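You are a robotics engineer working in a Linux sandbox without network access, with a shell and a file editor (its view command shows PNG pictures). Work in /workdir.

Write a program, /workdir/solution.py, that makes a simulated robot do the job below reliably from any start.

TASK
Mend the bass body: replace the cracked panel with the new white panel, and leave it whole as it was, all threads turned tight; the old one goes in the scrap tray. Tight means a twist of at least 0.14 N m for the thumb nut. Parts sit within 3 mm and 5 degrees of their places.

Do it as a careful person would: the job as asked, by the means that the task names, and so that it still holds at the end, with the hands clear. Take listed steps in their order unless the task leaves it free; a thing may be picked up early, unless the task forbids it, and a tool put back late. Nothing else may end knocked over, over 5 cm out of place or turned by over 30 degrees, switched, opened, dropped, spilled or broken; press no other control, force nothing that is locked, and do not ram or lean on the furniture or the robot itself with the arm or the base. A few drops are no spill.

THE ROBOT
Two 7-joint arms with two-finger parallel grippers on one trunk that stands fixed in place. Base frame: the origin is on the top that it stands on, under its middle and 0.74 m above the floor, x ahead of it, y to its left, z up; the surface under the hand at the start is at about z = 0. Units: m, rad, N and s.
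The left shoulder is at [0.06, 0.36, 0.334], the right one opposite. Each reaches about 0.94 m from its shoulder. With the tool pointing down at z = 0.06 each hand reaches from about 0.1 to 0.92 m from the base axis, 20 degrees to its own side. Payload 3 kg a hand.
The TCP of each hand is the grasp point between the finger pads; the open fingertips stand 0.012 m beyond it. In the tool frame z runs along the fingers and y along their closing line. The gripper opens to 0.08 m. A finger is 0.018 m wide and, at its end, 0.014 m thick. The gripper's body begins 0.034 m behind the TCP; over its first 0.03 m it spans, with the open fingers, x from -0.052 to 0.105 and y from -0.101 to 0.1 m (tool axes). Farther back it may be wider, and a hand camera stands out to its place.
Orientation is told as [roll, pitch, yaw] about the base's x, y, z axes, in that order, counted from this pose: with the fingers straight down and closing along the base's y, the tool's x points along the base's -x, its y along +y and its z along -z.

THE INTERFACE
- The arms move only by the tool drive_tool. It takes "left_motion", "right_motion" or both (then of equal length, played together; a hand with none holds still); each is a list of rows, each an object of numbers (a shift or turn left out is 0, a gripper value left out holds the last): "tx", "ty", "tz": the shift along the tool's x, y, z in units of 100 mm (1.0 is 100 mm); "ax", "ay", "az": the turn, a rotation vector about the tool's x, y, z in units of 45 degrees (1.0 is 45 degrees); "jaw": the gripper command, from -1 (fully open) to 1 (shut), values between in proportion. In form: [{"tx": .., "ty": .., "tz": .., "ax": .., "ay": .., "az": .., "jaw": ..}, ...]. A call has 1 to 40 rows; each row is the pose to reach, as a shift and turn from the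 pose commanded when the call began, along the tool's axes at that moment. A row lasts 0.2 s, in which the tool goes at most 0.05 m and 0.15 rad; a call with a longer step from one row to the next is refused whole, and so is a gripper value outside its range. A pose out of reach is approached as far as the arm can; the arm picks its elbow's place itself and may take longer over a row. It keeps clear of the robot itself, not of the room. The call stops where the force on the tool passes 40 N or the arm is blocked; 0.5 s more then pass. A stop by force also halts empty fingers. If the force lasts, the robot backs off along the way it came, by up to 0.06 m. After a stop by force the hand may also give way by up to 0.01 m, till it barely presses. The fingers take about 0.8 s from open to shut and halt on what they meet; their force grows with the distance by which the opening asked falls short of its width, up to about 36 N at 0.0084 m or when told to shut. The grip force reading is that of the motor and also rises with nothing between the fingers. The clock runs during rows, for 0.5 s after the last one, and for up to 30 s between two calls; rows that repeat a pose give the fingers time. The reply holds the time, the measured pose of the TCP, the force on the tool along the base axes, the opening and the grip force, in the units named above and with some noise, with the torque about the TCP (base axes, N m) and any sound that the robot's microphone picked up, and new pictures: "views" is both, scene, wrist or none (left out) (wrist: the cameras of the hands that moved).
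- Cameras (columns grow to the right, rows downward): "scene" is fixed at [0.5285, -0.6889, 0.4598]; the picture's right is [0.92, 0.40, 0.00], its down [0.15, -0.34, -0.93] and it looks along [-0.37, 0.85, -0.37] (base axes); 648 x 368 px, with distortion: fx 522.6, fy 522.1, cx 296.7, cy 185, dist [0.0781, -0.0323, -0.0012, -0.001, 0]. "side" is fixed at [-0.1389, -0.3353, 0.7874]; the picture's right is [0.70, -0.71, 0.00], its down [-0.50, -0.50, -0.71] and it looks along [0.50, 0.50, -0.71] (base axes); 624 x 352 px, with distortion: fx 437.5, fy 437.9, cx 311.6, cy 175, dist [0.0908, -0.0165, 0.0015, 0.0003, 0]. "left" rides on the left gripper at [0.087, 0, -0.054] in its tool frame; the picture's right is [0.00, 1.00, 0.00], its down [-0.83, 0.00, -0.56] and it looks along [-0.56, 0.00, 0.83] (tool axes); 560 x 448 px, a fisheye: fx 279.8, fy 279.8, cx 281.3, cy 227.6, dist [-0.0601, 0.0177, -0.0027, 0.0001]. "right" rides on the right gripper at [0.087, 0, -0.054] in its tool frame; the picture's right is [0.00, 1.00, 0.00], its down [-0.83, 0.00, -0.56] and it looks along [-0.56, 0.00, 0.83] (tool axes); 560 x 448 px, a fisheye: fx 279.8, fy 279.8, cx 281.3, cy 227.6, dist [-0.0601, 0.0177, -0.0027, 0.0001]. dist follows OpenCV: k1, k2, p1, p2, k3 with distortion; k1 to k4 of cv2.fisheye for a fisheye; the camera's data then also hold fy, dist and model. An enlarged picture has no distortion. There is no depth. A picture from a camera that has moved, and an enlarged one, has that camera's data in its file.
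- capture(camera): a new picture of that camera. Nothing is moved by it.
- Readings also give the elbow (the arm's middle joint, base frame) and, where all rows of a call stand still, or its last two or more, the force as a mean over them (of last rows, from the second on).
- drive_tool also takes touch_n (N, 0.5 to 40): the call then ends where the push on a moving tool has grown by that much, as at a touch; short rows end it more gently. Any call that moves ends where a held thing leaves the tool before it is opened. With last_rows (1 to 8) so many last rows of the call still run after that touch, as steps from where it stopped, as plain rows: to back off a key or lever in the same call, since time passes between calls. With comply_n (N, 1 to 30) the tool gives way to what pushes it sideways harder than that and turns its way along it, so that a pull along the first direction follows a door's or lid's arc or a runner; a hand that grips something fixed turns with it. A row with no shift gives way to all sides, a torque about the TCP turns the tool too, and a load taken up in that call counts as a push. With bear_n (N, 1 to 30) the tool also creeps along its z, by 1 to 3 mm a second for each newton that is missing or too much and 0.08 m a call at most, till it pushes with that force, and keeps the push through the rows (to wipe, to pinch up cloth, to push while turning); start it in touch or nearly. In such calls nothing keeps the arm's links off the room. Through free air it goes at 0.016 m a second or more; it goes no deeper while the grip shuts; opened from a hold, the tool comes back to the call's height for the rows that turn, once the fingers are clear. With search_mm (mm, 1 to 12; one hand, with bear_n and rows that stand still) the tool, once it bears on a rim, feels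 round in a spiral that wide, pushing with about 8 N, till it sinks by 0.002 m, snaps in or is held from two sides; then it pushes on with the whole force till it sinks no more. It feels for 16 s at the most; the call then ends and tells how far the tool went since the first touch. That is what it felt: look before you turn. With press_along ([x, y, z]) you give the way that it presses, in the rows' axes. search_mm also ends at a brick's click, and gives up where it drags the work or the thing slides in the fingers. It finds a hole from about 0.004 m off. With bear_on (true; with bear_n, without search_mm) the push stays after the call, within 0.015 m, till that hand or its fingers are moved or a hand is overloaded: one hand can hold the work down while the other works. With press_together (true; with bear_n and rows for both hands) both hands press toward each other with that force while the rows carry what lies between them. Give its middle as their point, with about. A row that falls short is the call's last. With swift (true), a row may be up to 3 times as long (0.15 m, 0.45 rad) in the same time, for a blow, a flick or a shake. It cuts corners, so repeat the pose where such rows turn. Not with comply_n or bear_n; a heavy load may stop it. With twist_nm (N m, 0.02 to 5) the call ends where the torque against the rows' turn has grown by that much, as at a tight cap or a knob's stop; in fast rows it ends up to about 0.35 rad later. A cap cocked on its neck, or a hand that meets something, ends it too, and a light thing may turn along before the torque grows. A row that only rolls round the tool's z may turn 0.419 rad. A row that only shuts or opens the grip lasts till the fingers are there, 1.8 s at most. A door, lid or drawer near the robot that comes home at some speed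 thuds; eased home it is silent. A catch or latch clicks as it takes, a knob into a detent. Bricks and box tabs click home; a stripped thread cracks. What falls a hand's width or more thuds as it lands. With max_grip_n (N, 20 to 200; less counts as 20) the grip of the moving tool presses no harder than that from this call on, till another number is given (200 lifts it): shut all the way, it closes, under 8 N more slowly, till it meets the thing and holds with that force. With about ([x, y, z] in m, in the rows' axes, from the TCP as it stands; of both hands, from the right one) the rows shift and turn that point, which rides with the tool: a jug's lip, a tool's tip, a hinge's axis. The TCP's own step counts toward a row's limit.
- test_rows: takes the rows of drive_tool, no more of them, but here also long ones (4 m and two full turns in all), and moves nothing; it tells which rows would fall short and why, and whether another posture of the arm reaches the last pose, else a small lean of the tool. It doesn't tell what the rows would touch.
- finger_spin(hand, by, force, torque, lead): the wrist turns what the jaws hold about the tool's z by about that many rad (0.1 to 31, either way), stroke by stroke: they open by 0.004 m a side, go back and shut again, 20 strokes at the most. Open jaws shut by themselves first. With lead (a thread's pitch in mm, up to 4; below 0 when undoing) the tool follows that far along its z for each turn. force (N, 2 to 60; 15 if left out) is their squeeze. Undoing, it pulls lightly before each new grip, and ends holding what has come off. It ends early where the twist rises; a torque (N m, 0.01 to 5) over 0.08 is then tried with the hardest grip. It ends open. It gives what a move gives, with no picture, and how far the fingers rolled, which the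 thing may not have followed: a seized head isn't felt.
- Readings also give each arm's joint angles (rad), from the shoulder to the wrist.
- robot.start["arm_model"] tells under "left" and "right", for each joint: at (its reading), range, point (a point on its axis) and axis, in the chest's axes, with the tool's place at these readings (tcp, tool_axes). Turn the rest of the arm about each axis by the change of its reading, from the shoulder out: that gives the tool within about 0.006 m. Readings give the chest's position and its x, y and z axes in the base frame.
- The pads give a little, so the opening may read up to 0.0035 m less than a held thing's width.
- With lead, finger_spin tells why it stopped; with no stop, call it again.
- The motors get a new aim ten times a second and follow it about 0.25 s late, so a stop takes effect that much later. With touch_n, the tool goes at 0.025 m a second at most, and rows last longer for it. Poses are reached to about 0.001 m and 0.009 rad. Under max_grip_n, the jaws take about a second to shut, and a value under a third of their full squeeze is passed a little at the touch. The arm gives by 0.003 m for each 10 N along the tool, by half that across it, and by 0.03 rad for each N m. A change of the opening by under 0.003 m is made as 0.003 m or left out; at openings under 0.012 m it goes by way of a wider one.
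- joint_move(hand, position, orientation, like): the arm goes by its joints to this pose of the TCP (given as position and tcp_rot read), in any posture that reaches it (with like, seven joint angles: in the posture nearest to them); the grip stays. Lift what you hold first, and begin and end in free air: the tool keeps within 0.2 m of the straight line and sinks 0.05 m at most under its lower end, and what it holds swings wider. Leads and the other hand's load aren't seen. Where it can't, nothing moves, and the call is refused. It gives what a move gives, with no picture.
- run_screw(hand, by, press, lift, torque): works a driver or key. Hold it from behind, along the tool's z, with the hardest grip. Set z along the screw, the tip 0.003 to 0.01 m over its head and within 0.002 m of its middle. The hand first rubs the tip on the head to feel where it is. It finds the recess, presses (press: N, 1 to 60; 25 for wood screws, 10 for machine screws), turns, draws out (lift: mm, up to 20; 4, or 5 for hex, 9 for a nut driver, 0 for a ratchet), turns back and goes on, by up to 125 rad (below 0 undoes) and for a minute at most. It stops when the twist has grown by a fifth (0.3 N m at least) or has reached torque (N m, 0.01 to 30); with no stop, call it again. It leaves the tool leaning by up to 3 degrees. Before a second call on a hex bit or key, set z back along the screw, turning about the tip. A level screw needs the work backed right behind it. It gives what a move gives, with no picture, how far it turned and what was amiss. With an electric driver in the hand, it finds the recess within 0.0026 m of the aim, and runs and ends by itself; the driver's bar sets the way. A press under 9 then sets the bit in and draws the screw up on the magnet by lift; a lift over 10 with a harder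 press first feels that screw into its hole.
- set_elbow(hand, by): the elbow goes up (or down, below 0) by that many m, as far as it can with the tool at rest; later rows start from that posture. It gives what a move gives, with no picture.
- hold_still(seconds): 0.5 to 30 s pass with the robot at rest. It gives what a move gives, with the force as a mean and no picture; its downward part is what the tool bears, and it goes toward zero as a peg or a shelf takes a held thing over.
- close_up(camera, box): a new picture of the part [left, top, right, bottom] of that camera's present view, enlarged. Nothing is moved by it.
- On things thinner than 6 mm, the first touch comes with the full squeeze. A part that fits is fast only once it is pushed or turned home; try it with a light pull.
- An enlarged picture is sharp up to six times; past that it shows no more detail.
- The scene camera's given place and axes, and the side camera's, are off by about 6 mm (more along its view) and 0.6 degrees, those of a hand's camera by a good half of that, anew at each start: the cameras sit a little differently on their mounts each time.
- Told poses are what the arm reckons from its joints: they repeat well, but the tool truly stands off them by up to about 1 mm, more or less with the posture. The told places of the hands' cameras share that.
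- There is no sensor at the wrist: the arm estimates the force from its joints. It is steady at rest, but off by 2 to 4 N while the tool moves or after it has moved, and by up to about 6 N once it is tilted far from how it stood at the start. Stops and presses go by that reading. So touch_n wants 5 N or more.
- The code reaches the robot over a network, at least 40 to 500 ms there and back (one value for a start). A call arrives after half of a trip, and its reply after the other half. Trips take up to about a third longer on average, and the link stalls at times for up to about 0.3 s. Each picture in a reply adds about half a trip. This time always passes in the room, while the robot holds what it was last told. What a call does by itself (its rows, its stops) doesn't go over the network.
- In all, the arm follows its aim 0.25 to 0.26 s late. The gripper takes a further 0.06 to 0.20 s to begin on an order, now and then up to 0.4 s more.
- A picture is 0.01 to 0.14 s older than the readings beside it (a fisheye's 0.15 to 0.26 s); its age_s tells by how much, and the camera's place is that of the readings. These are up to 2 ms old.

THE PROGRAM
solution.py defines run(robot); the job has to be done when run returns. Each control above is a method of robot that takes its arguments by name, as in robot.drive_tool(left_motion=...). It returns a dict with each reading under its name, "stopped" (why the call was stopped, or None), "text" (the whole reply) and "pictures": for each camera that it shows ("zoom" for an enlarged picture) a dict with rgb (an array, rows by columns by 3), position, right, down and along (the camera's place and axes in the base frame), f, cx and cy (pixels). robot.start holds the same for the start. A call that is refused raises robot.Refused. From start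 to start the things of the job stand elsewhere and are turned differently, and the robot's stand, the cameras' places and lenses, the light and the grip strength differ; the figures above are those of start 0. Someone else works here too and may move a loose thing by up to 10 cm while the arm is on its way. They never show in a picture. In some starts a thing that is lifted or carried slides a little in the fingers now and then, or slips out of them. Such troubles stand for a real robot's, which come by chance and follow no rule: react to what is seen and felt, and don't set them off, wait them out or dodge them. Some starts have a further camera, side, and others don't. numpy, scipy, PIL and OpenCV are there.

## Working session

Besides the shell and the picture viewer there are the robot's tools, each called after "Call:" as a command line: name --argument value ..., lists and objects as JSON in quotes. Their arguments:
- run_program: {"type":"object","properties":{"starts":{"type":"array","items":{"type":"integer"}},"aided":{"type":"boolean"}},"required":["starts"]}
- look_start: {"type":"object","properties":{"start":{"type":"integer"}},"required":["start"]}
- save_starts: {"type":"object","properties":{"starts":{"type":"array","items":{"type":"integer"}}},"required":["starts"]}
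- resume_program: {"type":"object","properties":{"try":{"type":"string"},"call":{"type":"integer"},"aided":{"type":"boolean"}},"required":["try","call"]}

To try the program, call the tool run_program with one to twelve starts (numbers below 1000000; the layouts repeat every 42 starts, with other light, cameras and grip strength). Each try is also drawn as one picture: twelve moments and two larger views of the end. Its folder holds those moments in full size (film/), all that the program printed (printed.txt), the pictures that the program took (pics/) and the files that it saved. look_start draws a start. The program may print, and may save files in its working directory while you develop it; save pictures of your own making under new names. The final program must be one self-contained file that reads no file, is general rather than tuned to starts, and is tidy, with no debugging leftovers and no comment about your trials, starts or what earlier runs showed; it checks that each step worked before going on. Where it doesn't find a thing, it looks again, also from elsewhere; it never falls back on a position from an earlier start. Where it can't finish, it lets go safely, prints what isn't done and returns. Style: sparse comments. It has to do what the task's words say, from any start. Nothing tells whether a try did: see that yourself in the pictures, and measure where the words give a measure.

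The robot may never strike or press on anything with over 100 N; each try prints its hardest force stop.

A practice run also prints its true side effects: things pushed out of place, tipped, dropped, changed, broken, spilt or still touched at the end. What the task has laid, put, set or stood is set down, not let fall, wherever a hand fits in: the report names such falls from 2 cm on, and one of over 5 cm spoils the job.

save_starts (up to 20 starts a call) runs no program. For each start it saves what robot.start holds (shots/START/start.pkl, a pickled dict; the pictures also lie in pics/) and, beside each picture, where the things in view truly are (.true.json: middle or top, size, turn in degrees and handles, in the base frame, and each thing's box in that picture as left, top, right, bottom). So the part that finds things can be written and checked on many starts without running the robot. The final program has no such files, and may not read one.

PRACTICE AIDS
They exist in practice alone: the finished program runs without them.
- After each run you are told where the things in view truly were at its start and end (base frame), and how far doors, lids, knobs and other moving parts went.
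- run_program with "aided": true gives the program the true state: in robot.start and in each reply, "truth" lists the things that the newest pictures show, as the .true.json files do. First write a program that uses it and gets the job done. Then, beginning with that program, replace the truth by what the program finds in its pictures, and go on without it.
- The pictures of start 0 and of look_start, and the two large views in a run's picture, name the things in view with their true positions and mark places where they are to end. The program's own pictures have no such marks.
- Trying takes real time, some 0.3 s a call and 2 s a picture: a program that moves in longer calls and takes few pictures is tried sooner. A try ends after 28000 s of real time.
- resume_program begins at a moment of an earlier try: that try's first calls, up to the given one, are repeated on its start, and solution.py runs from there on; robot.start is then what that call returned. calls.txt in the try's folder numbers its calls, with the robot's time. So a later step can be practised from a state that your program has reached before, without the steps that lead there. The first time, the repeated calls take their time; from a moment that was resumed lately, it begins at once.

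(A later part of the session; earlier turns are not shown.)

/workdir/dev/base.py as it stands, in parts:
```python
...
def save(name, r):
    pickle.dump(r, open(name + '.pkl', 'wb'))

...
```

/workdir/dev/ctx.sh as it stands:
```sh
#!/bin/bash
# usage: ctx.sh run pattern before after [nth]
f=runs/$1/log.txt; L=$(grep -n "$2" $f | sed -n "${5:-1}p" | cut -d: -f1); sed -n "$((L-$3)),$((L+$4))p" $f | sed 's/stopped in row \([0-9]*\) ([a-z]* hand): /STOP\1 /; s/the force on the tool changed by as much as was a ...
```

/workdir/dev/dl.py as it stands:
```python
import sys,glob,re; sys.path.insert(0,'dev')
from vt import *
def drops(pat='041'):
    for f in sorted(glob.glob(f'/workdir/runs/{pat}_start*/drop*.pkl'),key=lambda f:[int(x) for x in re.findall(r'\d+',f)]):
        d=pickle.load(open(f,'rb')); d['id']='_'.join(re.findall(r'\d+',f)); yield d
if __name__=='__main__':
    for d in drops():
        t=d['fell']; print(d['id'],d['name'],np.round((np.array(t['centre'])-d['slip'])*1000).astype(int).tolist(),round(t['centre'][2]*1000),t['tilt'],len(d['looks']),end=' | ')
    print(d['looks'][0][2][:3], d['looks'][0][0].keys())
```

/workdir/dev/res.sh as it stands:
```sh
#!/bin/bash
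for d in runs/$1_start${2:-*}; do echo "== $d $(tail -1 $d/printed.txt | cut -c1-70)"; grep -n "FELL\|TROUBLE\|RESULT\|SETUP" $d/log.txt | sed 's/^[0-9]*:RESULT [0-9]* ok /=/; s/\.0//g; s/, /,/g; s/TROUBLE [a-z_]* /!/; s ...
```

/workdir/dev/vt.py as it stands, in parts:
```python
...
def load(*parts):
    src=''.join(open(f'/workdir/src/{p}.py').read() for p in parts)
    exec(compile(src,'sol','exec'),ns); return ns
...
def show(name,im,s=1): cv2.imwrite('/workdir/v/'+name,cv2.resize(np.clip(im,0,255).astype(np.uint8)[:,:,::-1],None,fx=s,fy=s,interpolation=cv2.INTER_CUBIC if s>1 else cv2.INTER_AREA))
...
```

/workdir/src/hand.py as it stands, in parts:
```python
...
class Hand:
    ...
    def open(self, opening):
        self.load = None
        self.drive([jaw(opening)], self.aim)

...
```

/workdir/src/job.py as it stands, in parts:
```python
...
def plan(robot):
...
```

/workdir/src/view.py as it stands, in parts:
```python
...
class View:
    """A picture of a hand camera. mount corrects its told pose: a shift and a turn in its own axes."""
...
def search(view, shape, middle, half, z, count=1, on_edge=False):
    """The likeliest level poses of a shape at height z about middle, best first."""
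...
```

Call:
run_program --starts '[114,100,124,129,134,113]' --aided true

```text
start 114: the program ran to its end; ended at 1092 s after 571 calls; force stops 0; side effects: none; picture: runs/057_start114/film.png
truly, at the start (base frame, m): white panel middle [0.223, 0.125, 0.012], turned -90.0 degrees; thumb nut middle [0.254, -0.091, 0.056], turned -90.0 degrees; dome knob middle [0.254, -0.091, 0.071], turned -90.0 degrees; thumb nut middle [0.254, -0.139, 0.056], turned -90.0 degrees; dome knob middle [0.254, -0.139, 0.071], turned -90.0 degrees; thumb nut middle [0.254, -0.187, 0.056], turned -90.0 degrees; dome knob middle [0.254, -0.187, 0.071], turned -90.0 degrees; switch tip middle [0.254, -0.235, 0.067], turned -90.0 degrees; cracked panel middle [0.254, -0.163, 0.048], turned -90.0 degrees; scrap tray top [0.347, 0.139, 0.004], turned -95.0 degrees; leaflet middle [0.554, 0.217, 0.133], turned -92.0 degrees; bass body middle [0.349, -0.24, 0.038], turned -90.0 degrees; scrap tray middle [0.347, 0.139, 0.013], turned -95.0 degrees
truly, at the end (base frame, m): white panel middle [0.256, -0.162, 0.048], turned -90.0 degrees; thumb nut middle [0.331, -0.048, 0.048], turned 115.0 degrees; dome knob middle [0.381, -0.049, 0.053], turned -90.0 degrees; thumb nut middle [0.33, -0.085, 0.048], turned 125.0 degrees; dome knob middle [0.379, -0.085, 0.053], turned -90.0 degrees; thumb nut middle [0.331, -0.12, 0.048], turned 124.0 degrees; dome knob middle [0.38, -0.121, 0.053], turned -91.0 degrees; switch tip middle [0.428, -0.078, 0.054], turned -90.0 degrees; cracked panel middle [0.349, 0.14, 0.008], turned -95.0 degrees; scrap tray top [0.347, 0.139, 0.004], turned -95.0 degrees; bass body middle [0.35, -0.239, 0.038], turned -90.0 degrees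; scrap tray middle [0.347, 0.139, 0.013], turned -95.0 degrees; patch plug middle [0.291, -0.671, 0.007], turned 132.0 degrees; patch plug middle [0.249, -0.671, 0.007], turned 8.0 degrees
Trying again, as needs another hold.
Trying again, as the grasp missed.
Trying again, as the grasp missed.
ok

start 100: the program ran to its end; ended at 621 s after 277 calls; force stops 0; side effects: gb cracked is still touched; picture: runs/057_start100/film.png
truly, at the start (base frame, m): white panel middle [0.173, 0.175, 0.012], turned -90.0 degrees; thumb nut middle [0.204, -0.041, 0.056], turned -90.0 degrees; dome knob middle [0.204, -0.041, 0.071], turned -90.0 degrees; thumb nut middle [0.204, -0.089, 0.056], turned -90.0 degrees; dome knob middle [0.204, -0.089, 0.071], turned -90.0 degrees; thumb nut middle [0.204, -0.137, 0.056], turned -90.0 degrees; dome knob middle [0.204, -0.137, 0.071], turned -90.0 degrees; switch tip middle [0.204, -0.185, 0.067], turned -90.0 degrees; cracked panel middle [0.204, -0.113, 0.048], turned -90.0 degrees; scrap tray top [0.306, 0.216, 0.004], turned -99.0 degrees; leaflet middle [0.504, 0.254, 0.133], turned -93.0 degrees; bass body middle [0.299, -0.19, 0.038], turned -90.0 degrees; scrap tray middle [0.306, 0.216, 0.013], turned -99.0 degrees
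truly, at the end (base frame, m): white panel middle [0.172, 0.18, 0.012], turned -90.0 degrees; thumb nut middle [0.28, 0.001, 0.048], turned 122.0 degrees; dome knob middle [0.33, 0.0, 0.053], turned -90.0 degrees; thumb nut middle [0.28, -0.036, 0.048], turned 126.0 degrees; dome knob middle [0.331, -0.035, 0.053], turned -90.0 degrees; thumb nut middle [0.28, -0.07, 0.048], turned 130.0 degrees; dome knob middle [0.33, -0.072, 0.053], turned -90.0 degrees; switch tip middle [0.377, -0.029, 0.054], turned -90.0 degrees; cracked panel middle [0.408, -0.19, 0.087], turned -90.0 degrees; scrap tray top [0.306, 0.216, 0.004], turned -99.0 degrees; bass body middle [0.299, -0.189, 0.038], turned -90.0 degrees; scrap tray middle [0.306, 0.216, 0.013], turned -99.0 degrees; leaflet middle [0.504, 0.254, 0.133], turned -93.0 degrees
Trying again, as the cracked panel found no rest.
Trying again, as the cracked panel found no rest.
Trying again, as the cracked panel found no rest.
Trying again, as the cracked panel found no rest.
Trying again, as the cracked panel found no rest.
Trying again, as the cracked panel found no rest.
Trying again, as the cracked panel found no rest.
failed 3 the cracked panel found no rest

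start 124: the program ran to its end; ended at 991 s after 468 calls; force stops 0; side effects: none; picture: runs/057_start124/film.png
truly, at the start (base frame, m): white panel middle [0.223, 0.275, 0.012], turned -90.0 degrees; thumb nut middle [0.254, 0.059, 0.056], turned -90.0 degrees; dome knob middle [0.254, 0.059, 0.071], turned -90.0 degrees; thumb nut middle [0.254, 0.011, 0.056], turned -90.0 degrees; dome knob middle [0.254, 0.011, 0.071], turned -90.0 degrees; thumb nut middle [0.254, -0.037, 0.056], turned -90.0 degrees; dome knob middle [0.254, -0.037, 0.071], turned -90.0 degrees; switch tip middle [0.254, -0.085, 0.067], turned -90.0 degrees; cracked panel middle [0.254, -0.013, 0.048], turned -90.0 degrees; scrap tray top [0.36, 0.332, 0.004], turned -97.0 degrees; leaflet middle [0.566, 0.361, 0.133], turned -93.0 degrees; scrap tray middle [0.36, 0.332, 0.013], turned -97.0 degrees; bass body middle [0.349, -0.09, 0.038], turned -90.0 degrees
truly, at the end (base frame, m): white panel middle [0.255, -0.012, 0.048], turned -90.0 degrees; thumb nut middle [0.331, 0.102, 0.048], turned 130.0 degrees; dome knob middle [0.381, 0.1, 0.053], turned -90.0 degrees; thumb nut middle [0.331, 0.065, 0.048], turned 129.0 degrees; dome knob middle [0.381, 0.065, 0.053], turned -90.0 degrees; thumb nut middle [0.33, 0.03, 0.048], turned 125.0 degrees; dome knob middle [0.38, 0.028, 0.053], turned -90.0 degrees; switch tip middle [0.428, 0.072, 0.054], turned -90.0 degrees; cracked panel middle [0.362, 0.334, 0.008], turned -97.0 degrees; scrap tray top [0.36, 0.332, 0.004], turned -97.0 degrees; bass body middle [0.349, -0.089, 0.038], turned -90.0 degrees; patch plug middle [0.291, -0.521, 0.007], turned 132.0 degrees; patch plug middle [0.249, -0.521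, 0.007], turned 8.0 degrees; power plug middle [0.207, -0.528, 0.006], turned 8.0 degrees; patch lead middle [0.27, -0.638, 0.003]; scrap tray middle [0.36, 0.332, 0.013], turned -97.0 degrees
ok

start 129: the program ran to its end; ended at 1477 s after 784 calls; force stops 1, the hardest at 40 N; side effects: none; picture: runs/057_start129/film.png
truly, at the start (base frame, m): white panel middle [0.273, 0.275, 0.012], turned -90.0 degrees; thumb nut middle [0.304, 0.059, 0.056], turned -90.0 degrees; dome knob middle [0.304, 0.059, 0.071], turned -90.0 degrees; thumb nut middle [0.304, 0.011, 0.056], turned -90.0 degrees; dome knob middle [0.304, 0.011, 0.071], turned -90.0 degrees; thumb nut middle [0.304, -0.037, 0.056], turned -90.0 degrees; dome knob middle [0.304, -0.037, 0.071], turned -90.0 degrees; switch tip middle [0.304, -0.085, 0.067], turned -90.0 degrees; cracked panel middle [0.304, -0.013, 0.048], turned -90.0 degrees; scrap tray top [0.401, 0.322, 0.004], turned -104.0 degrees; leaflet middle [0.618, 0.371, 0.133], turned -89.0 degrees; scrap tray middle [0.401, 0.322, 0.013], turned -104.0 degrees; bass body middle [0.399, -0.09, 0.038], turned -90.0 degrees
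truly, at the end (base frame, m): white panel middle [0.306, -0.012, 0.048], turned -90.0 degrees; thumb nut middle [0.38, 0.1, 0.048], turned 119.0 degrees; dome knob middle [0.431, 0.101, 0.053], turned -90.0 degrees; thumb nut middle [0.38, 0.066, 0.048], turned 127.0 degrees; dome knob middle [0.431, 0.065, 0.053], turned -90.0 degrees; thumb nut middle [0.381, 0.028, 0.048], turned 125.0 degrees; dome knob middle [0.431, 0.028, 0.053], turned -91.0 degrees; switch tip middle [0.477, 0.071, 0.054], turned -90.0 degrees; cracked panel middle [0.403, 0.323, 0.008], turned -103.0 degrees; scrap tray top [0.401, 0.323, 0.004], turned -104.0 degrees; bass body middle [0.399, -0.09, 0.038], turned -90.0 degrees; patch plug middle [0.341, -0.521, 0.007], turned 132.0 degrees; patch plug middle [0.299, -0.521, 0.007], turned 8.0 degrees; power plug middle [0.257, -0.528, 0.006], turned 8.0 degrees; patch lead middle [0.32, -0.638, 0.003]; power plug middle [0.215, -0.528, 0.006], turned 98.0 degrees
Trying again, as a part slipped from the fingers.
Trying again, as the cracked panel cannot be gripped where it lies.
Trying again, as the cracked panel cannot be gripped where it lies.
Trying again, as the cracked panel cannot be gripped where it lies.
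Trying again, as the cracked panel cannot be gripped where it lies.
Trying again, as the cracked panel cannot be gripped where it lies.
Trying again, as the cracked panel cannot be gripped where it lies.
Trying again, as a part slipped from the fingers.
ok

start 134: the program ran to its end; ended at 975 s after 498 calls; force stops 1, the hardest at 40 N; side effects: none; picture: runs/057_start134/film.png
truly, at the start (base frame, m): white panel middle [0.223, 0.175, 0.012], turned -90.0 degrees; thumb nut middle [0.254, -0.041, 0.056], turned -90.0 degrees; dome knob middle [0.254, -0.041, 0.071], turned -90.0 degrees; thumb nut middle [0.254, -0.089, 0.056], turned -90.0 degrees; dome knob middle [0.254, -0.089, 0.071], turned -90.0 degrees; thumb nut middle [0.254, -0.137, 0.056], turned -90.0 degrees; dome knob middle [0.254, -0.137, 0.071], turned -90.0 degrees; switch tip middle [0.254, -0.185, 0.067], turned -90.0 degrees; cracked panel middle [0.254, -0.113, 0.048], turned -90.0 degrees; scrap tray top [0.365, 0.216, 0.004], turned -108.0 degrees; leaflet middle [0.577, 0.26, 0.133], turned -90.0 degrees; bass body middle [0.349, -0.19, 0.038], turned -90.0 degrees; scrap tray middle [0.365, 0.216, 0.013], turned -108.0 degrees
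truly, at the end (base frame, m): white panel middle [0.255, -0.112, 0.048], turned -90.0 degrees; thumb nut middle [0.329, 0.001, 0.048], turned 120.0 degrees; dome knob middle [0.38, -0.001, 0.053], turned -90.0 degrees; thumb nut middle [0.329, -0.036, 0.048], turned 126.0 degrees; dome knob middle [0.38, -0.035, 0.053], turned -90.0 degrees; thumb nut middle [0.329, -0.072, 0.048], turned 126.0 degrees; dome knob middle [0.379, -0.072, 0.053], turned -90.0 degrees; switch tip middle [0.426, -0.027, 0.054], turned -89.0 degrees; cracked panel middle [0.368, 0.216, 0.008], turned -107.0 degrees; scrap tray top [0.365, 0.216, 0.004], turned -108.0 degrees; bass body middle [0.349, -0.19, 0.038], turned -90.0 degrees; patch plug middle [0.291, -0.621, 0.007], turned 132.0 degrees; patch plug middle [0.249, -0.621, 0.007], turned 8.0 degrees; scrap tray middle [0.365, 0.216, 0.013], turned -108.0 degrees; power plug middle [0.207, -0.628, 0.006], turned 8.0 degrees
Trying again, as a part slipped from the fingers.
ok

start 113: the program ran to its end; ended at 997 s after 516 calls; force stops 2, the hardest at 40 N; side effects: none; picture: runs/057_start113/film.png
truly, at the start (base frame, m): white panel middle [0.172, 0.241, 0.012], turned -96.0 degrees; thumb nut middle [0.204, 0.009, 0.056], turned -90.0 degrees; dome knob middle [0.204, 0.009, 0.071], turned -90.0 degrees; thumb nut middle [0.204, -0.039, 0.056], turned -90.0 degrees; dome knob middle [0.204, -0.039, 0.071], turned -90.0 degrees; thumb nut middle [0.204, -0.087, 0.056], turned -90.0 degrees; dome knob middle [0.204, -0.087, 0.071], turned -90.0 degrees; switch tip middle [0.204, -0.135, 0.067], turned -90.0 degrees; cracked panel middle [0.204, -0.063, 0.048], turned -90.0 degrees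; scrap tray top [0.323, 0.256, 0.004], turned -98.0 degrees; leaflet middle [0.514, 0.306, 0.133], turned -92.0 degrees; scrap tray middle [0.323, 0.256, 0.013], turned -98.0 degrees; bass body middle [0.299, -0.14, 0.038], turned -90.0 degrees
truly, at the end (base frame, m): white panel middle [0.205, -0.061, 0.048], turned -90.0 degrees; thumb nut middle [0.281, 0.051, 0.048], turned 116.0 degrees; dome knob middle [0.332, 0.05, 0.053], turned -90.0 degrees; thumb nut middle [0.281, 0.016, 0.048], turned 131.0 degrees; dome knob middle [0.331, 0.015, 0.053], turned -90.0 degrees; thumb nut middle [0.283, -0.019, 0.048], turned 117.0 degrees; dome knob middle [0.331, -0.021, 0.053], turned -91.0 degrees; switch tip middle [0.379, 0.02, 0.054], turned -90.0 degrees; cracked panel middle [0.325, 0.258, 0.008], turned -97.0 degrees; scrap tray top [0.323, 0.256, 0.004], turned -98.0 degrees; bass body middle [0.3, -0.139, 0.038], turned -90.0 degrees; patch plug middle [0.241, -0.571, 0.007], turned 132.0 degrees; scrap tray middle [0.323, 0.256, 0.013], turned -98.0 degrees; patch plug middle [0.199, -0.571, 0.007], turned 8.0 degrees
ok
```

```bash
cd /workdir; dev/res.sh 057; W=230 dev/ctx.sh 057_start100 "found no rest" 16 8 1 | grep -v test | sed 's/Q \[.*//'
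```

```text
== runs/057_start100 failed 3 the cracked panel found no rest
227:1 cracked panel [7,111,10]t29 =28 249:SETUP FAILED a part slipped from fingers 250:2 cracked panel [14,58,17]t73 =26 275:3 cracked panel [20,64,17]t90 318:!cracked panel found no rest 322:!cracked panel found no rest 326:!cracked panel found no rest 330:!cracked panel found no rest 334:!cracked panel found no rest 338:!cracked panel found no rest 342:!cracked panel found no rest 346:!cracked panel found no rest 
== runs/057_start113 ok
225:1 cracked panel [1,8,30]t0 =25 249:2 cracked panel [-0,44,30]t0 =26 274:3 cracked panel [13,63,16]t62 =57 318:4 cracked panel [-2,95,7]t21 =25 342:5 cracked panel [19,99,1]t1 =25 431:6 white panel [-13,60,16]t56 =56 474:7 white panel [-70,137,-42]t180 =30 500:8 white panel [-29,149,-42]t180 =59 552:9 white panel [-50,172,-38]t2 =27 576:10 white panel [-12,33,16]t59 =56 
== runs/057_start114 ok
225:1 cracked panel [-18,8,17]t90 =54 266:2 cracked panel [20,39,17]t101 331:!needs another hold =87 359:3 cracked panel [15,151,-2]t154 =27 383:4 cracked panel [17,104,0]t180 =26 407:5 cracked panel [13,76,16]t121 =58 507:6 white panel [-19,59,17]t102 =26 531:7 white panel [-25,83,0]t180 =26 553:SETUP FAILED a part slipped from fingers 554:8 white panel [-13,31,16]t124 569:!grasp missed 584:!grasp missed =103 626:9 white panel [-38,130,-42]t180 =36 660:10 white panel [-67,148,-39]t2 =29 
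== runs/057_start124 ok
224:1 cracked panel [0,21,30]t0 =27 248:2 cracked panel [20,153,-8]t17 =27 272:3 cracked panel [13,128,-2]t16 =27 296:4 cracked panel [-16,-17,17]t90 =57 337:5 cracked panel [-1,8,30]t0 =26 418:6 white panel [-11,74,17]t63 =65 466:7 white panel [-1,14,30]t0 =27 490:8 white panel [-33,157,-42]t1 =28 514:9 white panel [6,142,-3]t26 =28 538:10 white panel [-1,42,30]t0 =27 
== runs/057_start129 ok
151:!a part slipped from fingers 253:1 cracked panel [14,108,1]t6 =25 276:2 cracked panel [14,82,15]t54 =59 319:3 cracked panel [36,50,2]t179 364:!cracked panel cannot be gripped where it lies 411:!cracked panel cannot be gripped where it lies 456:!cracked panel cannot be gripped where it lies 501:!cracked panel cannot be gripped where it lies 546:!cracked panel cannot be gripped where it lies 591:!cracked panel cannot be gripped where it lies =339 614:4 cracked panel [0,3,30]t180 =26 637:5 cracked panel [16,121,0]t180 =26 716:6 white panel [-49,126,-42]t0 =47 758:7 white panel [-12,59,17]t63 =56 799:8 white panel [-20,25,17]t90 =57 840:9 white panel [-45,139,-42]t0 878:!a part slipped from fingers =107 929:10 white panel [-19,72,17]t90 =55 
== runs/057_start134 ok
112:!a part slipped from fingers 253:1 cracked panel [15,119,1]t9 =26 277:2 cracked panel [-0,11,30]t0 =24 301:3 cracked panel [18,101,2]t6 =24 325:4 cracked panel [-0,19,30]t0 =24 349:5 cracked panel [20,37,17]t90 =54 443:6 white panel [-35,45,0]t180 =24 467:7 white panel [-0,39,30]t180 =24 491:8 white panel [-47,153,-39]t178 =28 516:9 white panel [-18,33,17]t90 =57 558:10 white panel [-71,136,-42]t0 =38 
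SEE cand cracked panel [0.3819,0.1583,0.0018] yaw 87.2 tilt 0 sure 0.39 sw -0.02 err [157.9,206.3,-63.2] true yaw -90.0 tilt 90
SEE found cracked panel [0.2092,-0.013,0.0277] yaw 89.9 tilt 100 sure 0.71 sw -0.09 err [-14.8,35.0,-37.3] true yaw -90.0 tilt 90
 #244 t546.8 r [0.2121,-0.0171,0.1353] [1.568,0.002,-0.002] F [0.9,-0.2,1.8] Mz -0.08 op 0.0357 0.0 
 #245 t547.8 r [0.2121,-0.0166,0.1353] [1.569,0.0,0.0] F [0.4,0.3,2.5] Mz -0.03 op 0.0357 0.0 
 #246 t552.1 r [0.212,-0.0158,0.0567] [1.569,0.0,0.0] F [-1.5,0.6,4.4] Mz -0.16 op 0.0357 0.0 10 STOP18 touch 
 #247 t553.8 r [0.2121,-0.0164,0.1344] [1.568,0.002,0.002] F [-1.8,-0.4,1.3] Mz -0.24 op 0.0357 0.2 
 #249 t555.9 r [0.2126,0.0317,0.135] [1.566,0.002,-0.0] F [0.2,0.5,0.2] Mz -0.1 op 0.0357 0.1 
 #250 t557.0 r [0.2122,0.032,0.1351] [1.568,0.002,0.004] F [0.7,0.8,0.5] Mz -0.06 op 0.0357 0.0 
 #251 t561.5 r [0.2118,0.0322,0.0516] [1.568,0.0,0.004] F [0.9,0.6,3.4] Mz -0.16 op 0.0357 0.0 10 STOP18 touch 
 #252 t562.4 r [0.2119,0.0318,0.0529] [1.566,0.0,0.004] F [0.6,0.3,1.7] Mz -0.17 op 0.0357 0.1 
 #253 t563.6 r [0.2119,0.0317,0.0527] [1.576,0.002,0.003] F [1.5,0.7,2.0] Mz -0.14 op 0.0078 42.1 
 #254 t566.3 r [0.2117,0.0321,0.1257] [1.574,0.002,0.003] F [-0.4,-0.4,0.5] Mz -0.1 op 0.0078 41.6 HELD cracked panel [81,0,-12] y-90 t90 
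 #255 t569.2 r [0.403,-0.1092,0.1204] [1.568,-0.003,0.401] F [-1.1,-0.9,2.3] Mz 0.03 op 0.0078 42.0 HELD cracked panel [81,0,-13] y-90 t113 
 #256 t573.0 r [0.4034,-0.1088,0.0754] [1.568,-0.003,0.401] F [-1.3,-1.1,-0.6] Mz -0.11 op 0.0078 41.8 6 HELD cracked panel [80,0,-12] y-90 t113 
TROUBLE grab the cracked panel found no rest
 #257 t575.1 r [0.4037,-0.1092,0.1257] [1.567,-0.0,0.4] F [-1.3,0.3,-0.6] Mz -0.25 op 0.0078 41.7 HELD cracked panel [81,0,-13] y-90 t113 
 #258 t576.1 r [0.4032,-0.1091,0.1207] [1.569,-0.001,0.4] F [-1.0,0.6,2.0] Mz -0.06 op 0.0078 42.0 HELD cracked panel [81,0,-13] y-90 t113 
 #259 t579.9 r [0.4031,-0.1085,0.0755] [1.567,-0.0,0.4] F [-0.6,-1.8,2.0] Mz -0.13 op 0.0078 42.1 6 HELD cracked panel [81,0,-12] y-90 t113 
TROUBLE grab the cracked panel found no rest
 #260 t582.0 r [0.4033,-0.1088,0.1262] [1.567,-0.0,0.4] F [0.3,-0.5,1.3] Mz -0.22 op 0.0078 41.6 HELD cracked panel [81,0,-13] y-90 t113 
 #261 t583.0 r [0.4037,-0.1086,0.1203] [1.567,-0.0,0.4] F [0.1,-0.3,3.6] Mz -0.07 op 0.0078 42.4 HELD cracked panel [80,0,-12] y-90 t113 
 #262 t586.9 r [0.4036,-0.1087,0.0753] [1.567,-0.0,0.4] F [0.5,-0.8,3.6] Mz -0.07 op 0.0078 42.6 6 HELD cracked panel [80,0,-12] y-90 t113 
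TROUBLE grab the cracked panel found no rest
```

```bash
cd /workdir; W=200 dev/ctx.sh 057_start129 "cannot be gripped" 44 0 1 | grep -v test | sed 's/Q \[.*//; s/Mz [-0-9.]* //'; sed -n '276,302p' runs/057_start100/log.txt | grep -v test| sed 's/Q \[.*//; s/Mz [-0-9.]* //; s/, /,/g' | cut -c1-170
```

```text
 #266 t586.4 r [0.3076,0.0376,0.0966] [1.564,-0.0,-0.003] F [2.2,2.1,-2.2] op 0.0508 0.1 
 #267 t587.7 r [0.3076,0.0373,0.1353] [1.572,-0.0,0.002] F [1.1,2.3,-2.6] op 0.0508 0.0 
 #269 t589.4 r [0.3071,0.037,0.2704] [1.569,0.002,-0.002] F [-1.9,0.5,-2.8] op 0.0508 0.0 
 #270 t590.7 r [0.3001,0.0573,0.2696] [1.569,-0.0,-0.002] F [0.0,-0.5,-2.8] op 0.0508 0.0 wrist 
 #271 t592.3 r [0.3703,0.0574,0.2703] [1.569,0.0,0.0] F [-1.8,1.2,-2.6] op 0.0508 0.0 wrist 
SEE cand cracked panel [0.3417,0.0377,0.0487] yaw 90.8 tilt 0 sure 0.97 sw 0.18 err [0.7,-0.3,-1.3] true yaw -89.0 tilt 179
SEE found cracked panel [0.3417,0.0377,0.0487] yaw 90.8 tilt 0 sure 0.97 sw 0.18 err [0.7,-0.3,-1.3] true yaw -89.0 tilt 179
 #273 t599.7 r [0.3422,-0.0101,0.1348] [1.587,-0.002,0.002] F [0.9,1.4,-1.3] op 0.0479 0.1 
 #274 t601.3 r [0.3819,-0.0101,0.1605] [1.587,-0.002,0.002] F [-1.5,0.7,-2.8] op 0.0479 0.0 wrist 
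SEE take cracked panel [0.3413,0.0379,0.0493] yaw 90.8 tilt 1 sure 1.0 sw 0.03 err [0.3,-0.1,-0.7] true yaw -89.0 tilt 179
 #275 t603.0 r [0.3421,-0.0102,0.105] [1.585,-0.019,-0.0] F [1.4,1.3,-2.3] op 0.0479 0.1 wrist 
SEE take cracked panel [0.3415,0.0377,0.0502] yaw 90.8 tilt 1 sure 1.0 sw 0.06 err [0.5,-0.3,0.2] true yaw -89.0 tilt 179
 #276 t604.4 r [0.3413,-0.0095,0.105] [1.585,-0.023,-0.011] F [1.4,0.2,-2.6] op 0.0479 0.1 
 #277 t607.1 r [0.3425,-0.0097,0.0648] [1.585,-0.023,-0.012] F [1.0,1.0,-1.6] op 0.0479 0.2 10 STOP9 touch 
 #278 t608.4 r [0.3422,-0.0102,0.1347] [1.585,-0.023,-0.012] F [0.2,0.8,-2.9] op 0.0479 0.1 
 #280 t609.7 r [0.3405,0.051,0.1347] [1.585,-0.005,0.004] F [0.0,0.7,-2.2] op 0.0479 0.1 
 #281 t611.3 r [0.3815,0.049,0.1604] [1.583,-0.019,-0.016] F [0.8,1.3,-3.0] op 0.0479 0.0 wrist 
SEE take cracked panel [0.3413,0.0377,0.05] yaw 90.8 tilt 1 sure 0.99 sw -0.03 err [0.3,-0.3,0.0] true yaw -89.0 tilt 179
 #282 t613.0 r [0.3415,0.0502,0.105] [1.582,-0.021,-0.009] F [-2.1,0.7,-2.4] op 0.0479 0.1 wrist 
SEE take cracked panel [0.3413,0.0378,0.0499] yaw 90.8 tilt 1 sure 0.99 sw 0.03 err [0.3,-0.2,-0.1] true yaw -89.0 tilt 179
 #283 t614.4 r [0.3412,0.0511,0.1053] [1.581,-0.023,-0.009] F [-2.1,0.8,-2.5] op 0.0479 0.1 
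 #284 t616.3 r [0.3413,0.0511,0.0868] [1.581,-0.023,-0.007] F [-1.8,-0.2,-0.9] op 0.0478 0.1 10 STOP6 touch 
 #285 t617.4 r [0.3401,0.0506,0.1345] [1.581,-0.021,-0.009] F [-0.9,0.8,-4.1] op 0.0479 0.1 
 #287 t619.0 r [0.3427,-0.034,0.1349] [1.59,0.007,0.0] F [1.3,1.0,-1.3] op 0.0479 0.1 
 #288 t620.5 r [0.383,-0.034,0.1596] [1.583,-0.023,-0.005] F [-0.2,0.1,-2.4] op 0.0479 0.1 wrist 
SEE take cracked panel [0.3415,0.0377,0.0497] yaw 90.8 tilt 1 sure 1.0 sw 0.03 err [0.5,-0.3,-0.3] true yaw -89.0 tilt 179
 #289 t622.2 r [0.343,-0.0341,0.1061] [1.583,-0.023,-0.005] F [-0.2,-0.2,-0.2] op 0.0479 0.0 wrist 
SEE take cracked panel [0.3416,0.0374,0.0502] yaw 90.8 tilt 1 sure 1.0 sw 0.04 err [0.6,-0.6,0.2] true yaw -89.0 tilt 179
 #290 t623.6 r [0.3421,-0.0333,0.1061] [1.583,-0.023,-0.005] F [-0.7,0.4,-0.4] op 0.0479 0.1 
 #291 t625.5 r [0.343,-0.0341,0.0861] [1.583,-0.024,-0.002] F [-0.5,-0.8,-0.3] op 0.0479 0.1 10 STOP6 touch 
 #292 t626.6 r [0.3425,-0.0341,0.1348] [1.583,-0.023,-0.005] F [-0.2,0.8,-3.3] op 0.0479 0.1 
 #294 t628.6 r [0.3404,0.0858,0.1349] [1.588,-0.002,-0.0] F [1.5,-0.1,-1.5] op 0.0479 0.0 
 #295 t630.1 r [0.3803,0.086,0.1602] [1.588,-0.024,-0.012] F [-0.1,0.5,-2.4] op 0.0479 0.2 wrist 
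SEE take cracked panel [0.3414,0.0375,0.0496] yaw 90.8 tilt 1 sure 1.0 sw -0.07 err [0.4,-0.5,-0.4] true yaw -89.0 tilt 179
 #296 t631.8 r [0.3403,0.086,0.104] [1.59,-0.021,-0.0] F [-1.5,0.1,-0.9] op 0.0479 0.0 wrist 
SEE take cracked panel [0.3415,0.0374,0.05] yaw 90.8 tilt 2 sure 0.99 sw -0.03 err [0.5,-0.6,0.0] true yaw -89.0 tilt 179
 #297 t633.2 r [0.3395,0.0869,0.104] [1.588,-0.024,-0.012] F [-2.5,-0.7,-0.8] op 0.0479 0.1 
 #298 t635.9 r [0.3406,0.0859,0.0646] [1.589,-0.025,-0.014] F [-1.4,1.4,0.5] op 0.0479 0.5 10 STOP9 touch 
 #299 t637.2 r [0.3403,0.0855,0.1352] [1.588,-0.023,-0.012] F [-0.8,2.0,-4.3] op 0.0479 0.1 
TROUBLE grab the cracked panel cannot be gripped where it lies
  #232 t504.2 r [0.2099,0.0689,0.097] [1.569,-0.002,0.005] F [0.3,-0.6,-0.4] op 0.0505 0.1    
  #233 t505.2 r [0.2095,0.0689,0.1348] [1.569,-0.0,-0.003] F [0.1,0.0,-0.7] op 0.0505 0.0    
  #234 t506.7 r [0.3,0.0686,0.1357] [1.569,-0.002,-0.002] F [-1.3,0.7,1.7] op 0.0505 0.1    
  #236 t508.3 r [0.3,0.0687,0.2698] [1.569,0.002,-0.003] F [1.2,-0.1,0.5] op 0.0505 0.2    
  #237 t509.6 r [0.3003,0.089,0.2698] [1.569,-0.002,-0.003] F [0.0,-0.6,2.4] op 0.0505 0.1 wrist    
  #238 t511.2 r [0.3705,0.0889,0.2703] [1.569,0.0,0.0] F [-0.4,0.2,0.7] op 0.0505 0.0 wrist    
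SEE cand cracked panel [0.3876,0.25,-0.0014] yaw 87.1 tilt 0 sure 0.43 sw -0.28 err [163.6,298.0,-66.4] true yaw -90.0 tilt 90
SEE cand cracked panel [0.385,0.1987,-0.0009] yaw 87.0 tilt 0 sure 0.44 sw -0.37 err [161.0,246.7,-65.9] true yaw -90.0 tilt 90
SEE cand cracked panel [0.3848,0.1953,-0.0007] yaw 87.0 tilt 0 sure 0.43 sw -0.38 err [160.8,243.3,-65.7] true yaw -90.0 tilt 90
SEE cand cracked panel [0.3813,0.1411,0.003] yaw 86.9 tilt 9 sure 0.45 sw -0.13 err [157.3,189.1,-62.0] true yaw -90.0 tilt 90
SEE cand cracked panel [0.3817,0.1409,-0.0005] yaw 87.0 tilt 0 sure 0.4 sw -0.19 err [157.7,188.9,-65.5] true yaw -90.0 tilt 90
SEE cand cracked panel [0.384,0.1859,-0.0004] yaw 87.1 tilt 0 sure 0.41 sw -0.22 err [160.0,233.9,-65.4] true yaw -90.0 tilt 90
SEE cand cracked panel [0.2297,0.0211,0.0477] yaw 90.0 tilt 0 sure 0.32 sw 0.07 err [5.7,69.1,-17.3] true yaw -90.0 tilt 90
SEE cand cracked panel [0.2297,0.0136,0.0475] yaw 89.9 tilt 0 sure 0.34 sw 0.12 err [5.7,61.6,-17.5] true yaw -90.0 tilt 90
  #240 t525.4 r [0.3701,0.089,0.2997] [1.569,0.0,0.0] F [-2.5,2.4,2.2] op 0.0505 0.1    
  #241 t527.1 r [0.3002,0.0891,0.3009] [1.569,0.0,0.0] F [2.1,-0.4,0.9] op 0.0505 0.0 wrist    
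  #242 t528.6 r [0.37,0.0886,0.2999] [1.569,0.0,0.0] F [-1.0,-0.6,2.3] op 0.0505 0.1 wrist    
SEE cand cracked panel [0.2302,-0.0009,0.0451] yaw 89.8 tilt 0 sure 0.4 sw -0.06 err [6.2,47.1,-19.9] true yaw -90.0 tilt 90
SEE cand cracked panel [0.2092,-0.013,0.0277] yaw 89.9 tilt 100 sure 0.71 sw -0.09 err [-14.8,35.0,-37.3] true yaw -90.0 tilt 90
SEE cand cracked panel [0.3819,0.1597,0.0022] yaw 87.2 tilt 0 sure 0.38 sw -0.02 err [157.9,207.7,-62.8] true yaw -90.0 tilt 90
SEE cand cracked panel [0.3838,0.1992,0.002] yaw 87.2 tilt 0 sure 0.42 sw 0.06 err [159.8,247.2,-63.0] true yaw -90.0 tilt 90
SEE cand cracked panel [0.381,0.1407,0.0023] yaw 87.2 tilt 0 sure 0.38 sw -0.06 err [157.0,188.7,-62.7] true yaw -90.0 tilt 90
SEE cand cracked panel [0.3836,0.1928,0.0023] yaw 87.2 tilt 0 sure 0.41 sw -0.02 err [159.6,240.8,-62.7] true yaw -90.0 tilt 90
SEE cand cracked panel [0.3829,0.182,0.0027] yaw 87.2 tilt 0 sure 0.41 sw -0.01 err [158.9,230.0,-62.3] true yaw -90.0 tilt 90
SEE cand cracked panel [0.3819,0.1583,0.0018] yaw 87.2 tilt 0 sure 0.39 sw -0.02 err [157.9,206.3,-63.2] true yaw -90.0 tilt 90
```

```bash
cd /workdir; ls runs/057_start129/pics | wc -l; ls runs/057_start129/pics | sed -n '1,3p'; grep -n "^27[0-9] " runs/057_start129/calls.txt; ls runs/057_start129/pics | grep -n "27[0-9]"; cat dev/vd.py | head -30
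```

```text
392
000_left.json
000_left.png
000_right.json
270:270 590.7 s drive_tool
271:271 592.3 s drive_tool
272:272 598.0 s test_rows
273:273 599.7 s drive_tool
274:274 601.3 s drive_tool
275:275 603.0 s drive_tool
276:276 604.4 s drive_tool
277:277 607.1 s drive_tool
278:278 608.4 s drive_tool
279:279 608.6 s test_rows
import sys,os; sys.path.insert(0,'dev')
from dl import *
S=load('hand','view'); S['log']=lambda *a:None
globals().update({k:v for k,v in S.items() if not k.startswith('__')})
run=sys.argv[1]; rows=[]
for a in sys.argv[2:]:
    s,n,ks=a.split(':'); d=pickle.load(open(f'runs/{run}_start{s}/drop{n}.pkl','rb')); row=[]
    for k in ks.split(','):
        p,fa,T=d['looks'][int(k)]; v=View(p,d['mount'],fa); c=v.project(np.array(d['fell']['centre'])).astype(int); x,y=np.clip(c-60,0,[440,328])
        im=cv2.resize(v.rgb[y:y+120,x:x+120],None,fx=2,fy=2,interpolation=cv2.INTER_CUBIC); cv2.putText(im,f"{s}_{n} v{k} t{d['fell']['tilt']}",(3,12),0,.4,(255,255,255),1); row.append(im)
    rows.append(np.hstack(row))
show('m.png',np.vstack(rows))
```

```bash
cd /workdir; python3 - <<'E'
import glob,json,numpy as np
from PIL import Image
out=[]
for f in sorted(glob.glob('runs/057_start129/pics/*_right.json')):
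    j=json.load(open(f)); p=np.array(j['position'])
    if abs(p[1]+0.0101+0.087)<0.004 and abs(p[0]-0.382)<0.004: out.append(f)
    if abs(p[1]+0.0102+0.087)<0.004 and abs(p[0]-0.342)<0.004 and p[2]<0.17: out.append(f)
print(out[:4])
ims=[Image.open(f[:-4]+'png') for f in out[:2]]
m=Image.new('RGB',(1120,448)); [m.paste(im,(560*i,0)) for i,im in enumerate(ims)]; m.save('v/m.png')
E
```

```text
['runs/057_start129/pics/319_right.json', 'runs/057_start129/pics/320_right.json', 'runs/057_start129/pics/355_right.json', 'runs/057_start129/pics/356_right.json']
```

View /workdir/v/m.png

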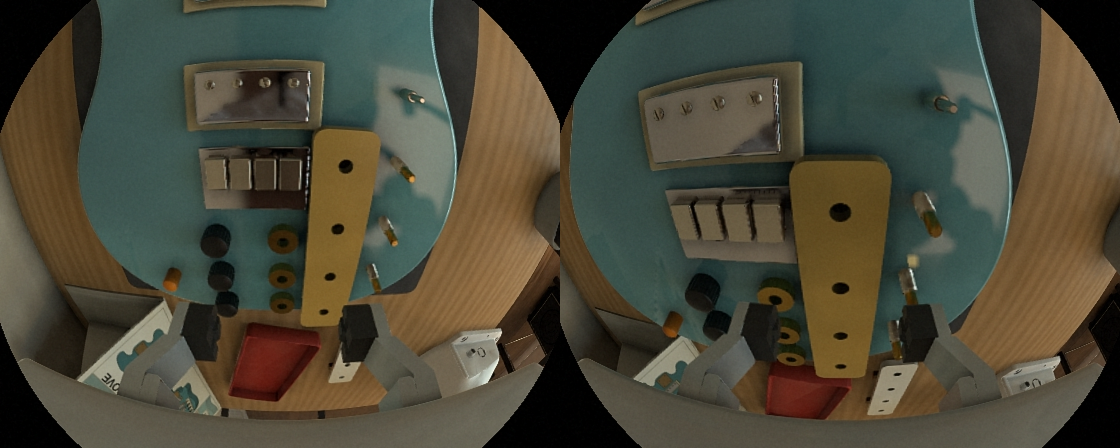

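```bash
cd /workdir; cat dev/dl.py | head -30; python3 - <<'E'
import sys; sys.path.insert(0,'dev')
from dl import *
S=load('hand','view'); S['log']=lambda *a:None
globals().update({k:v for k,v in S.items() if not k.startswith('__')})
import json,glob
from PIL import Image
f=[f for f in sorted(glob.glob('runs/057_start129/pics/*_right.json')) if abs(json.load(open(f))['position'][2]-0.3243)<0.002 and abs(json.load(open(f))['position'][0]-0.37)<0.003 and abs(json.load(open(f))['position'][1]+0.0296)<0.003][0]
j=json.load(open(f)); j['rgb']=np.array(Image.open(f[:-4]+'png'))[...,:3]; v=View(j,np.zeros(6))
rgb,pl,sh=v.plan([0.304+0.095,-0.013],(0.19,0.19),0.044,0.0005)
im=np.uint8(rgb).copy()
def px(al,inw): return (int((inw-95)*2+380),int(al*2+380))
for al,inw,r in [(42,87,11),(78,87,11),(114,87,11),(42,137,11),(78,137,11),(114,137,11),(72,184,7),(-90,178,11)]: cv2.circle(im,px(al,inw),2*r,(255,0,0),1)
cv2.rectangle(im,px(-136,169),px(56,211),(255,255,0),1)
show('m.png',im)
E
```

```text
import sys,glob,re; sys.path.insert(0,'dev')
from vt import *
def drops(pat='041'):
    for f in sorted(glob.glob(f'/workdir/runs/{pat}_start*/drop*.pkl'),key=lambda f:[int(x) for x in re.findall(r'\d+',f)]):
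        d=pickle.load(open(f,'rb')); d['id']='_'.join(re.findall(r'\d+',f)); yield d
if __name__=='__main__':
    for d in drops():
        t=d['fell']; print(d['id'],d['name'],np.round((np.array(t['centre'])-d['slip'])*1000).astype(int).tolist(),round(t['centre'][2]*1000),t['tilt'],len(d['looks']),end=' | ')
    print(d['looks'][0][2][:3], d['looks'][0][0].keys())
```

View /workdir/v/m.png

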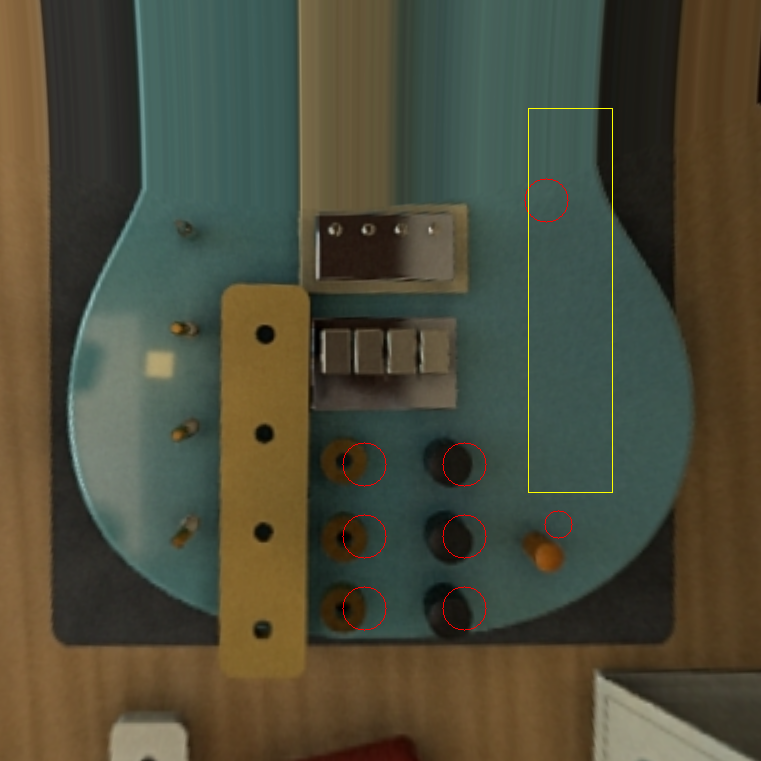

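```bash
cd /workdir; grep -h "SEE found [cw]" runs/05[57]_*/log.txt | python3 -c "
import sys,re
rows=[]
for l in sys.stdin:
    m=re.search(r'tilt (\d+) sure ([\d.]+).*err (\[.*\]) true yaw \S+ tilt (\d+)',l)
    if m:
        e=eval(m[3]); t=int(m[1]); s=float(m[2]); tt=int(m[4])
        if s<0.86 or max(map(abs,e))>5: rows.append((s,t,tt,[round(x) for x in e],l.split()[2][0]))
for r in sorted(rows): print(r,end='; ')
"; grep -c "SEE found [cw]" runs/05[57]_*/log.txt | cut -d: -f2 | paste -sd+ | bc; W=200 dev/ctx.sh 057_start114 "grasp missed" 6 0 1 | grep -v test| sed 's/Q \[.*//'; W=200 dev/ctx.sh 057_start114 "grasp missed" 6 0 2 | grep -v test| sed 's/Q \[.*//'; for s in 129 134 113; do grep -h "40 N\|passed\|blocked" runs/057_start$s/log.txt | sed 's/Q \[.*//; s/, /,/g' | cut -c1-230; done
```

```text
(0.67, 31, 32, [6, -40, 23], 'c'); (0.69, 32, 32, [6, -41, 25], 'c'); (0.71, 100, 90, [-15, 35, -37], 'c'); SEE found white panel [0.2375,-0.1305,0.0619] yaw 89.7 tilt 51 sure 0.99 sw 0.26 err [-0.5,0.5,-1.1] true yaw -90.0 tilt 129
 #454 t870.5 r [0.2478,-0.1142,0.1347] [1.562,-0.003,-0.002] F [0.9,0.5,0.9] Mz 0.14 op 0.0365 0.1 
 #455 t871.6 r [0.2479,-0.1142,0.1346] [1.564,-0.004,0.001] F [1.0,0.1,0.8] Mz 0.13 op 0.0365 0.1 
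 #456 t874.4 r [0.2482,-0.1148,0.0808] [1.564,-0.004,0.001] F [-0.7,0.8,1.0] Mz -0.03 op 0.0365 0.0 10 
 #457 t875.7 r [0.2472,-0.1143,0.0814] [1.565,0.002,0.014] F [-8.4,-1.1,12.7] Mz 0.1 op 0.015 37.0 
TROUBLE grab the grasp missed
SEE found white panel [0.2399,-0.1293,0.0635] yaw 89.7 tilt 54 sure 1.0 sw 0.09 err [-0.1,0.7,0.5] true yaw -90.0 tilt 125
 #466 t893.8 r [0.2491,-0.1142,0.1351] [1.566,-0.0,-0.005] F [-0.2,0.8,0.8] Mz 0.25 op 0.036 0.0 
 #467 t894.8 r [0.2491,-0.1147,0.1351] [1.566,-0.0,-0.002] F [-0.2,1.0,0.6] Mz 0.23 op 0.036 0.0 
 #468 t897.6 r [0.2489,-0.1143,0.0827] [1.566,-0.002,-0.002] F [-1.0,0.4,1.6] Mz 0.03 op 0.036 0.1 10 
 #469 t898.8 r [0.2487,-0.1132,0.0838] [1.569,0.0,0.008] F [-8.0,-2.1,15.6] Mz 0.06 op 0.0131 37.3 
TROUBLE grab the grasp missed
  #449 t867.6 r [0.3419,-0.0103,0.0648] [1.585,-0.019,-0.005] F [0.2,-0.1,-1.1] Mz 0.06 op 0.049 0.1 10 stopped in row 9 (right hand): the force on the tool passed its limit at 40 N (the reading   
  #460 t898.3 r [0.1835,0.0219,0.0396] [0.993,0.003,0.004] F [0.0,-1.2,3.2] Mz 0.05 op 0.0483 0.0 10 stopped in row 6 (right hand): the force on the tool passed its limit at 40 N (the reading   
  #416 t814.3 r [0.1746,0.0887,0.0265] [0.98,-0.003,-0.009] F [0.3,0.3,0.7] Mz -0.01 op 0.0479 0.1 10 stopped in row 9 (right hand): the force on the tool passed its limit at 40 N (the reading   
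  #423 t823.1 r [0.1345,0.0282,0.0563] [0.975,0.0,-0.009] F [0.5,-1.2,0.7] Mz -0.12 op 0.0479 0.1 10 stopped in row 3 (right hand): the force on the tool passed its limit at 40 N (the reading   bash: bc: command not found
```

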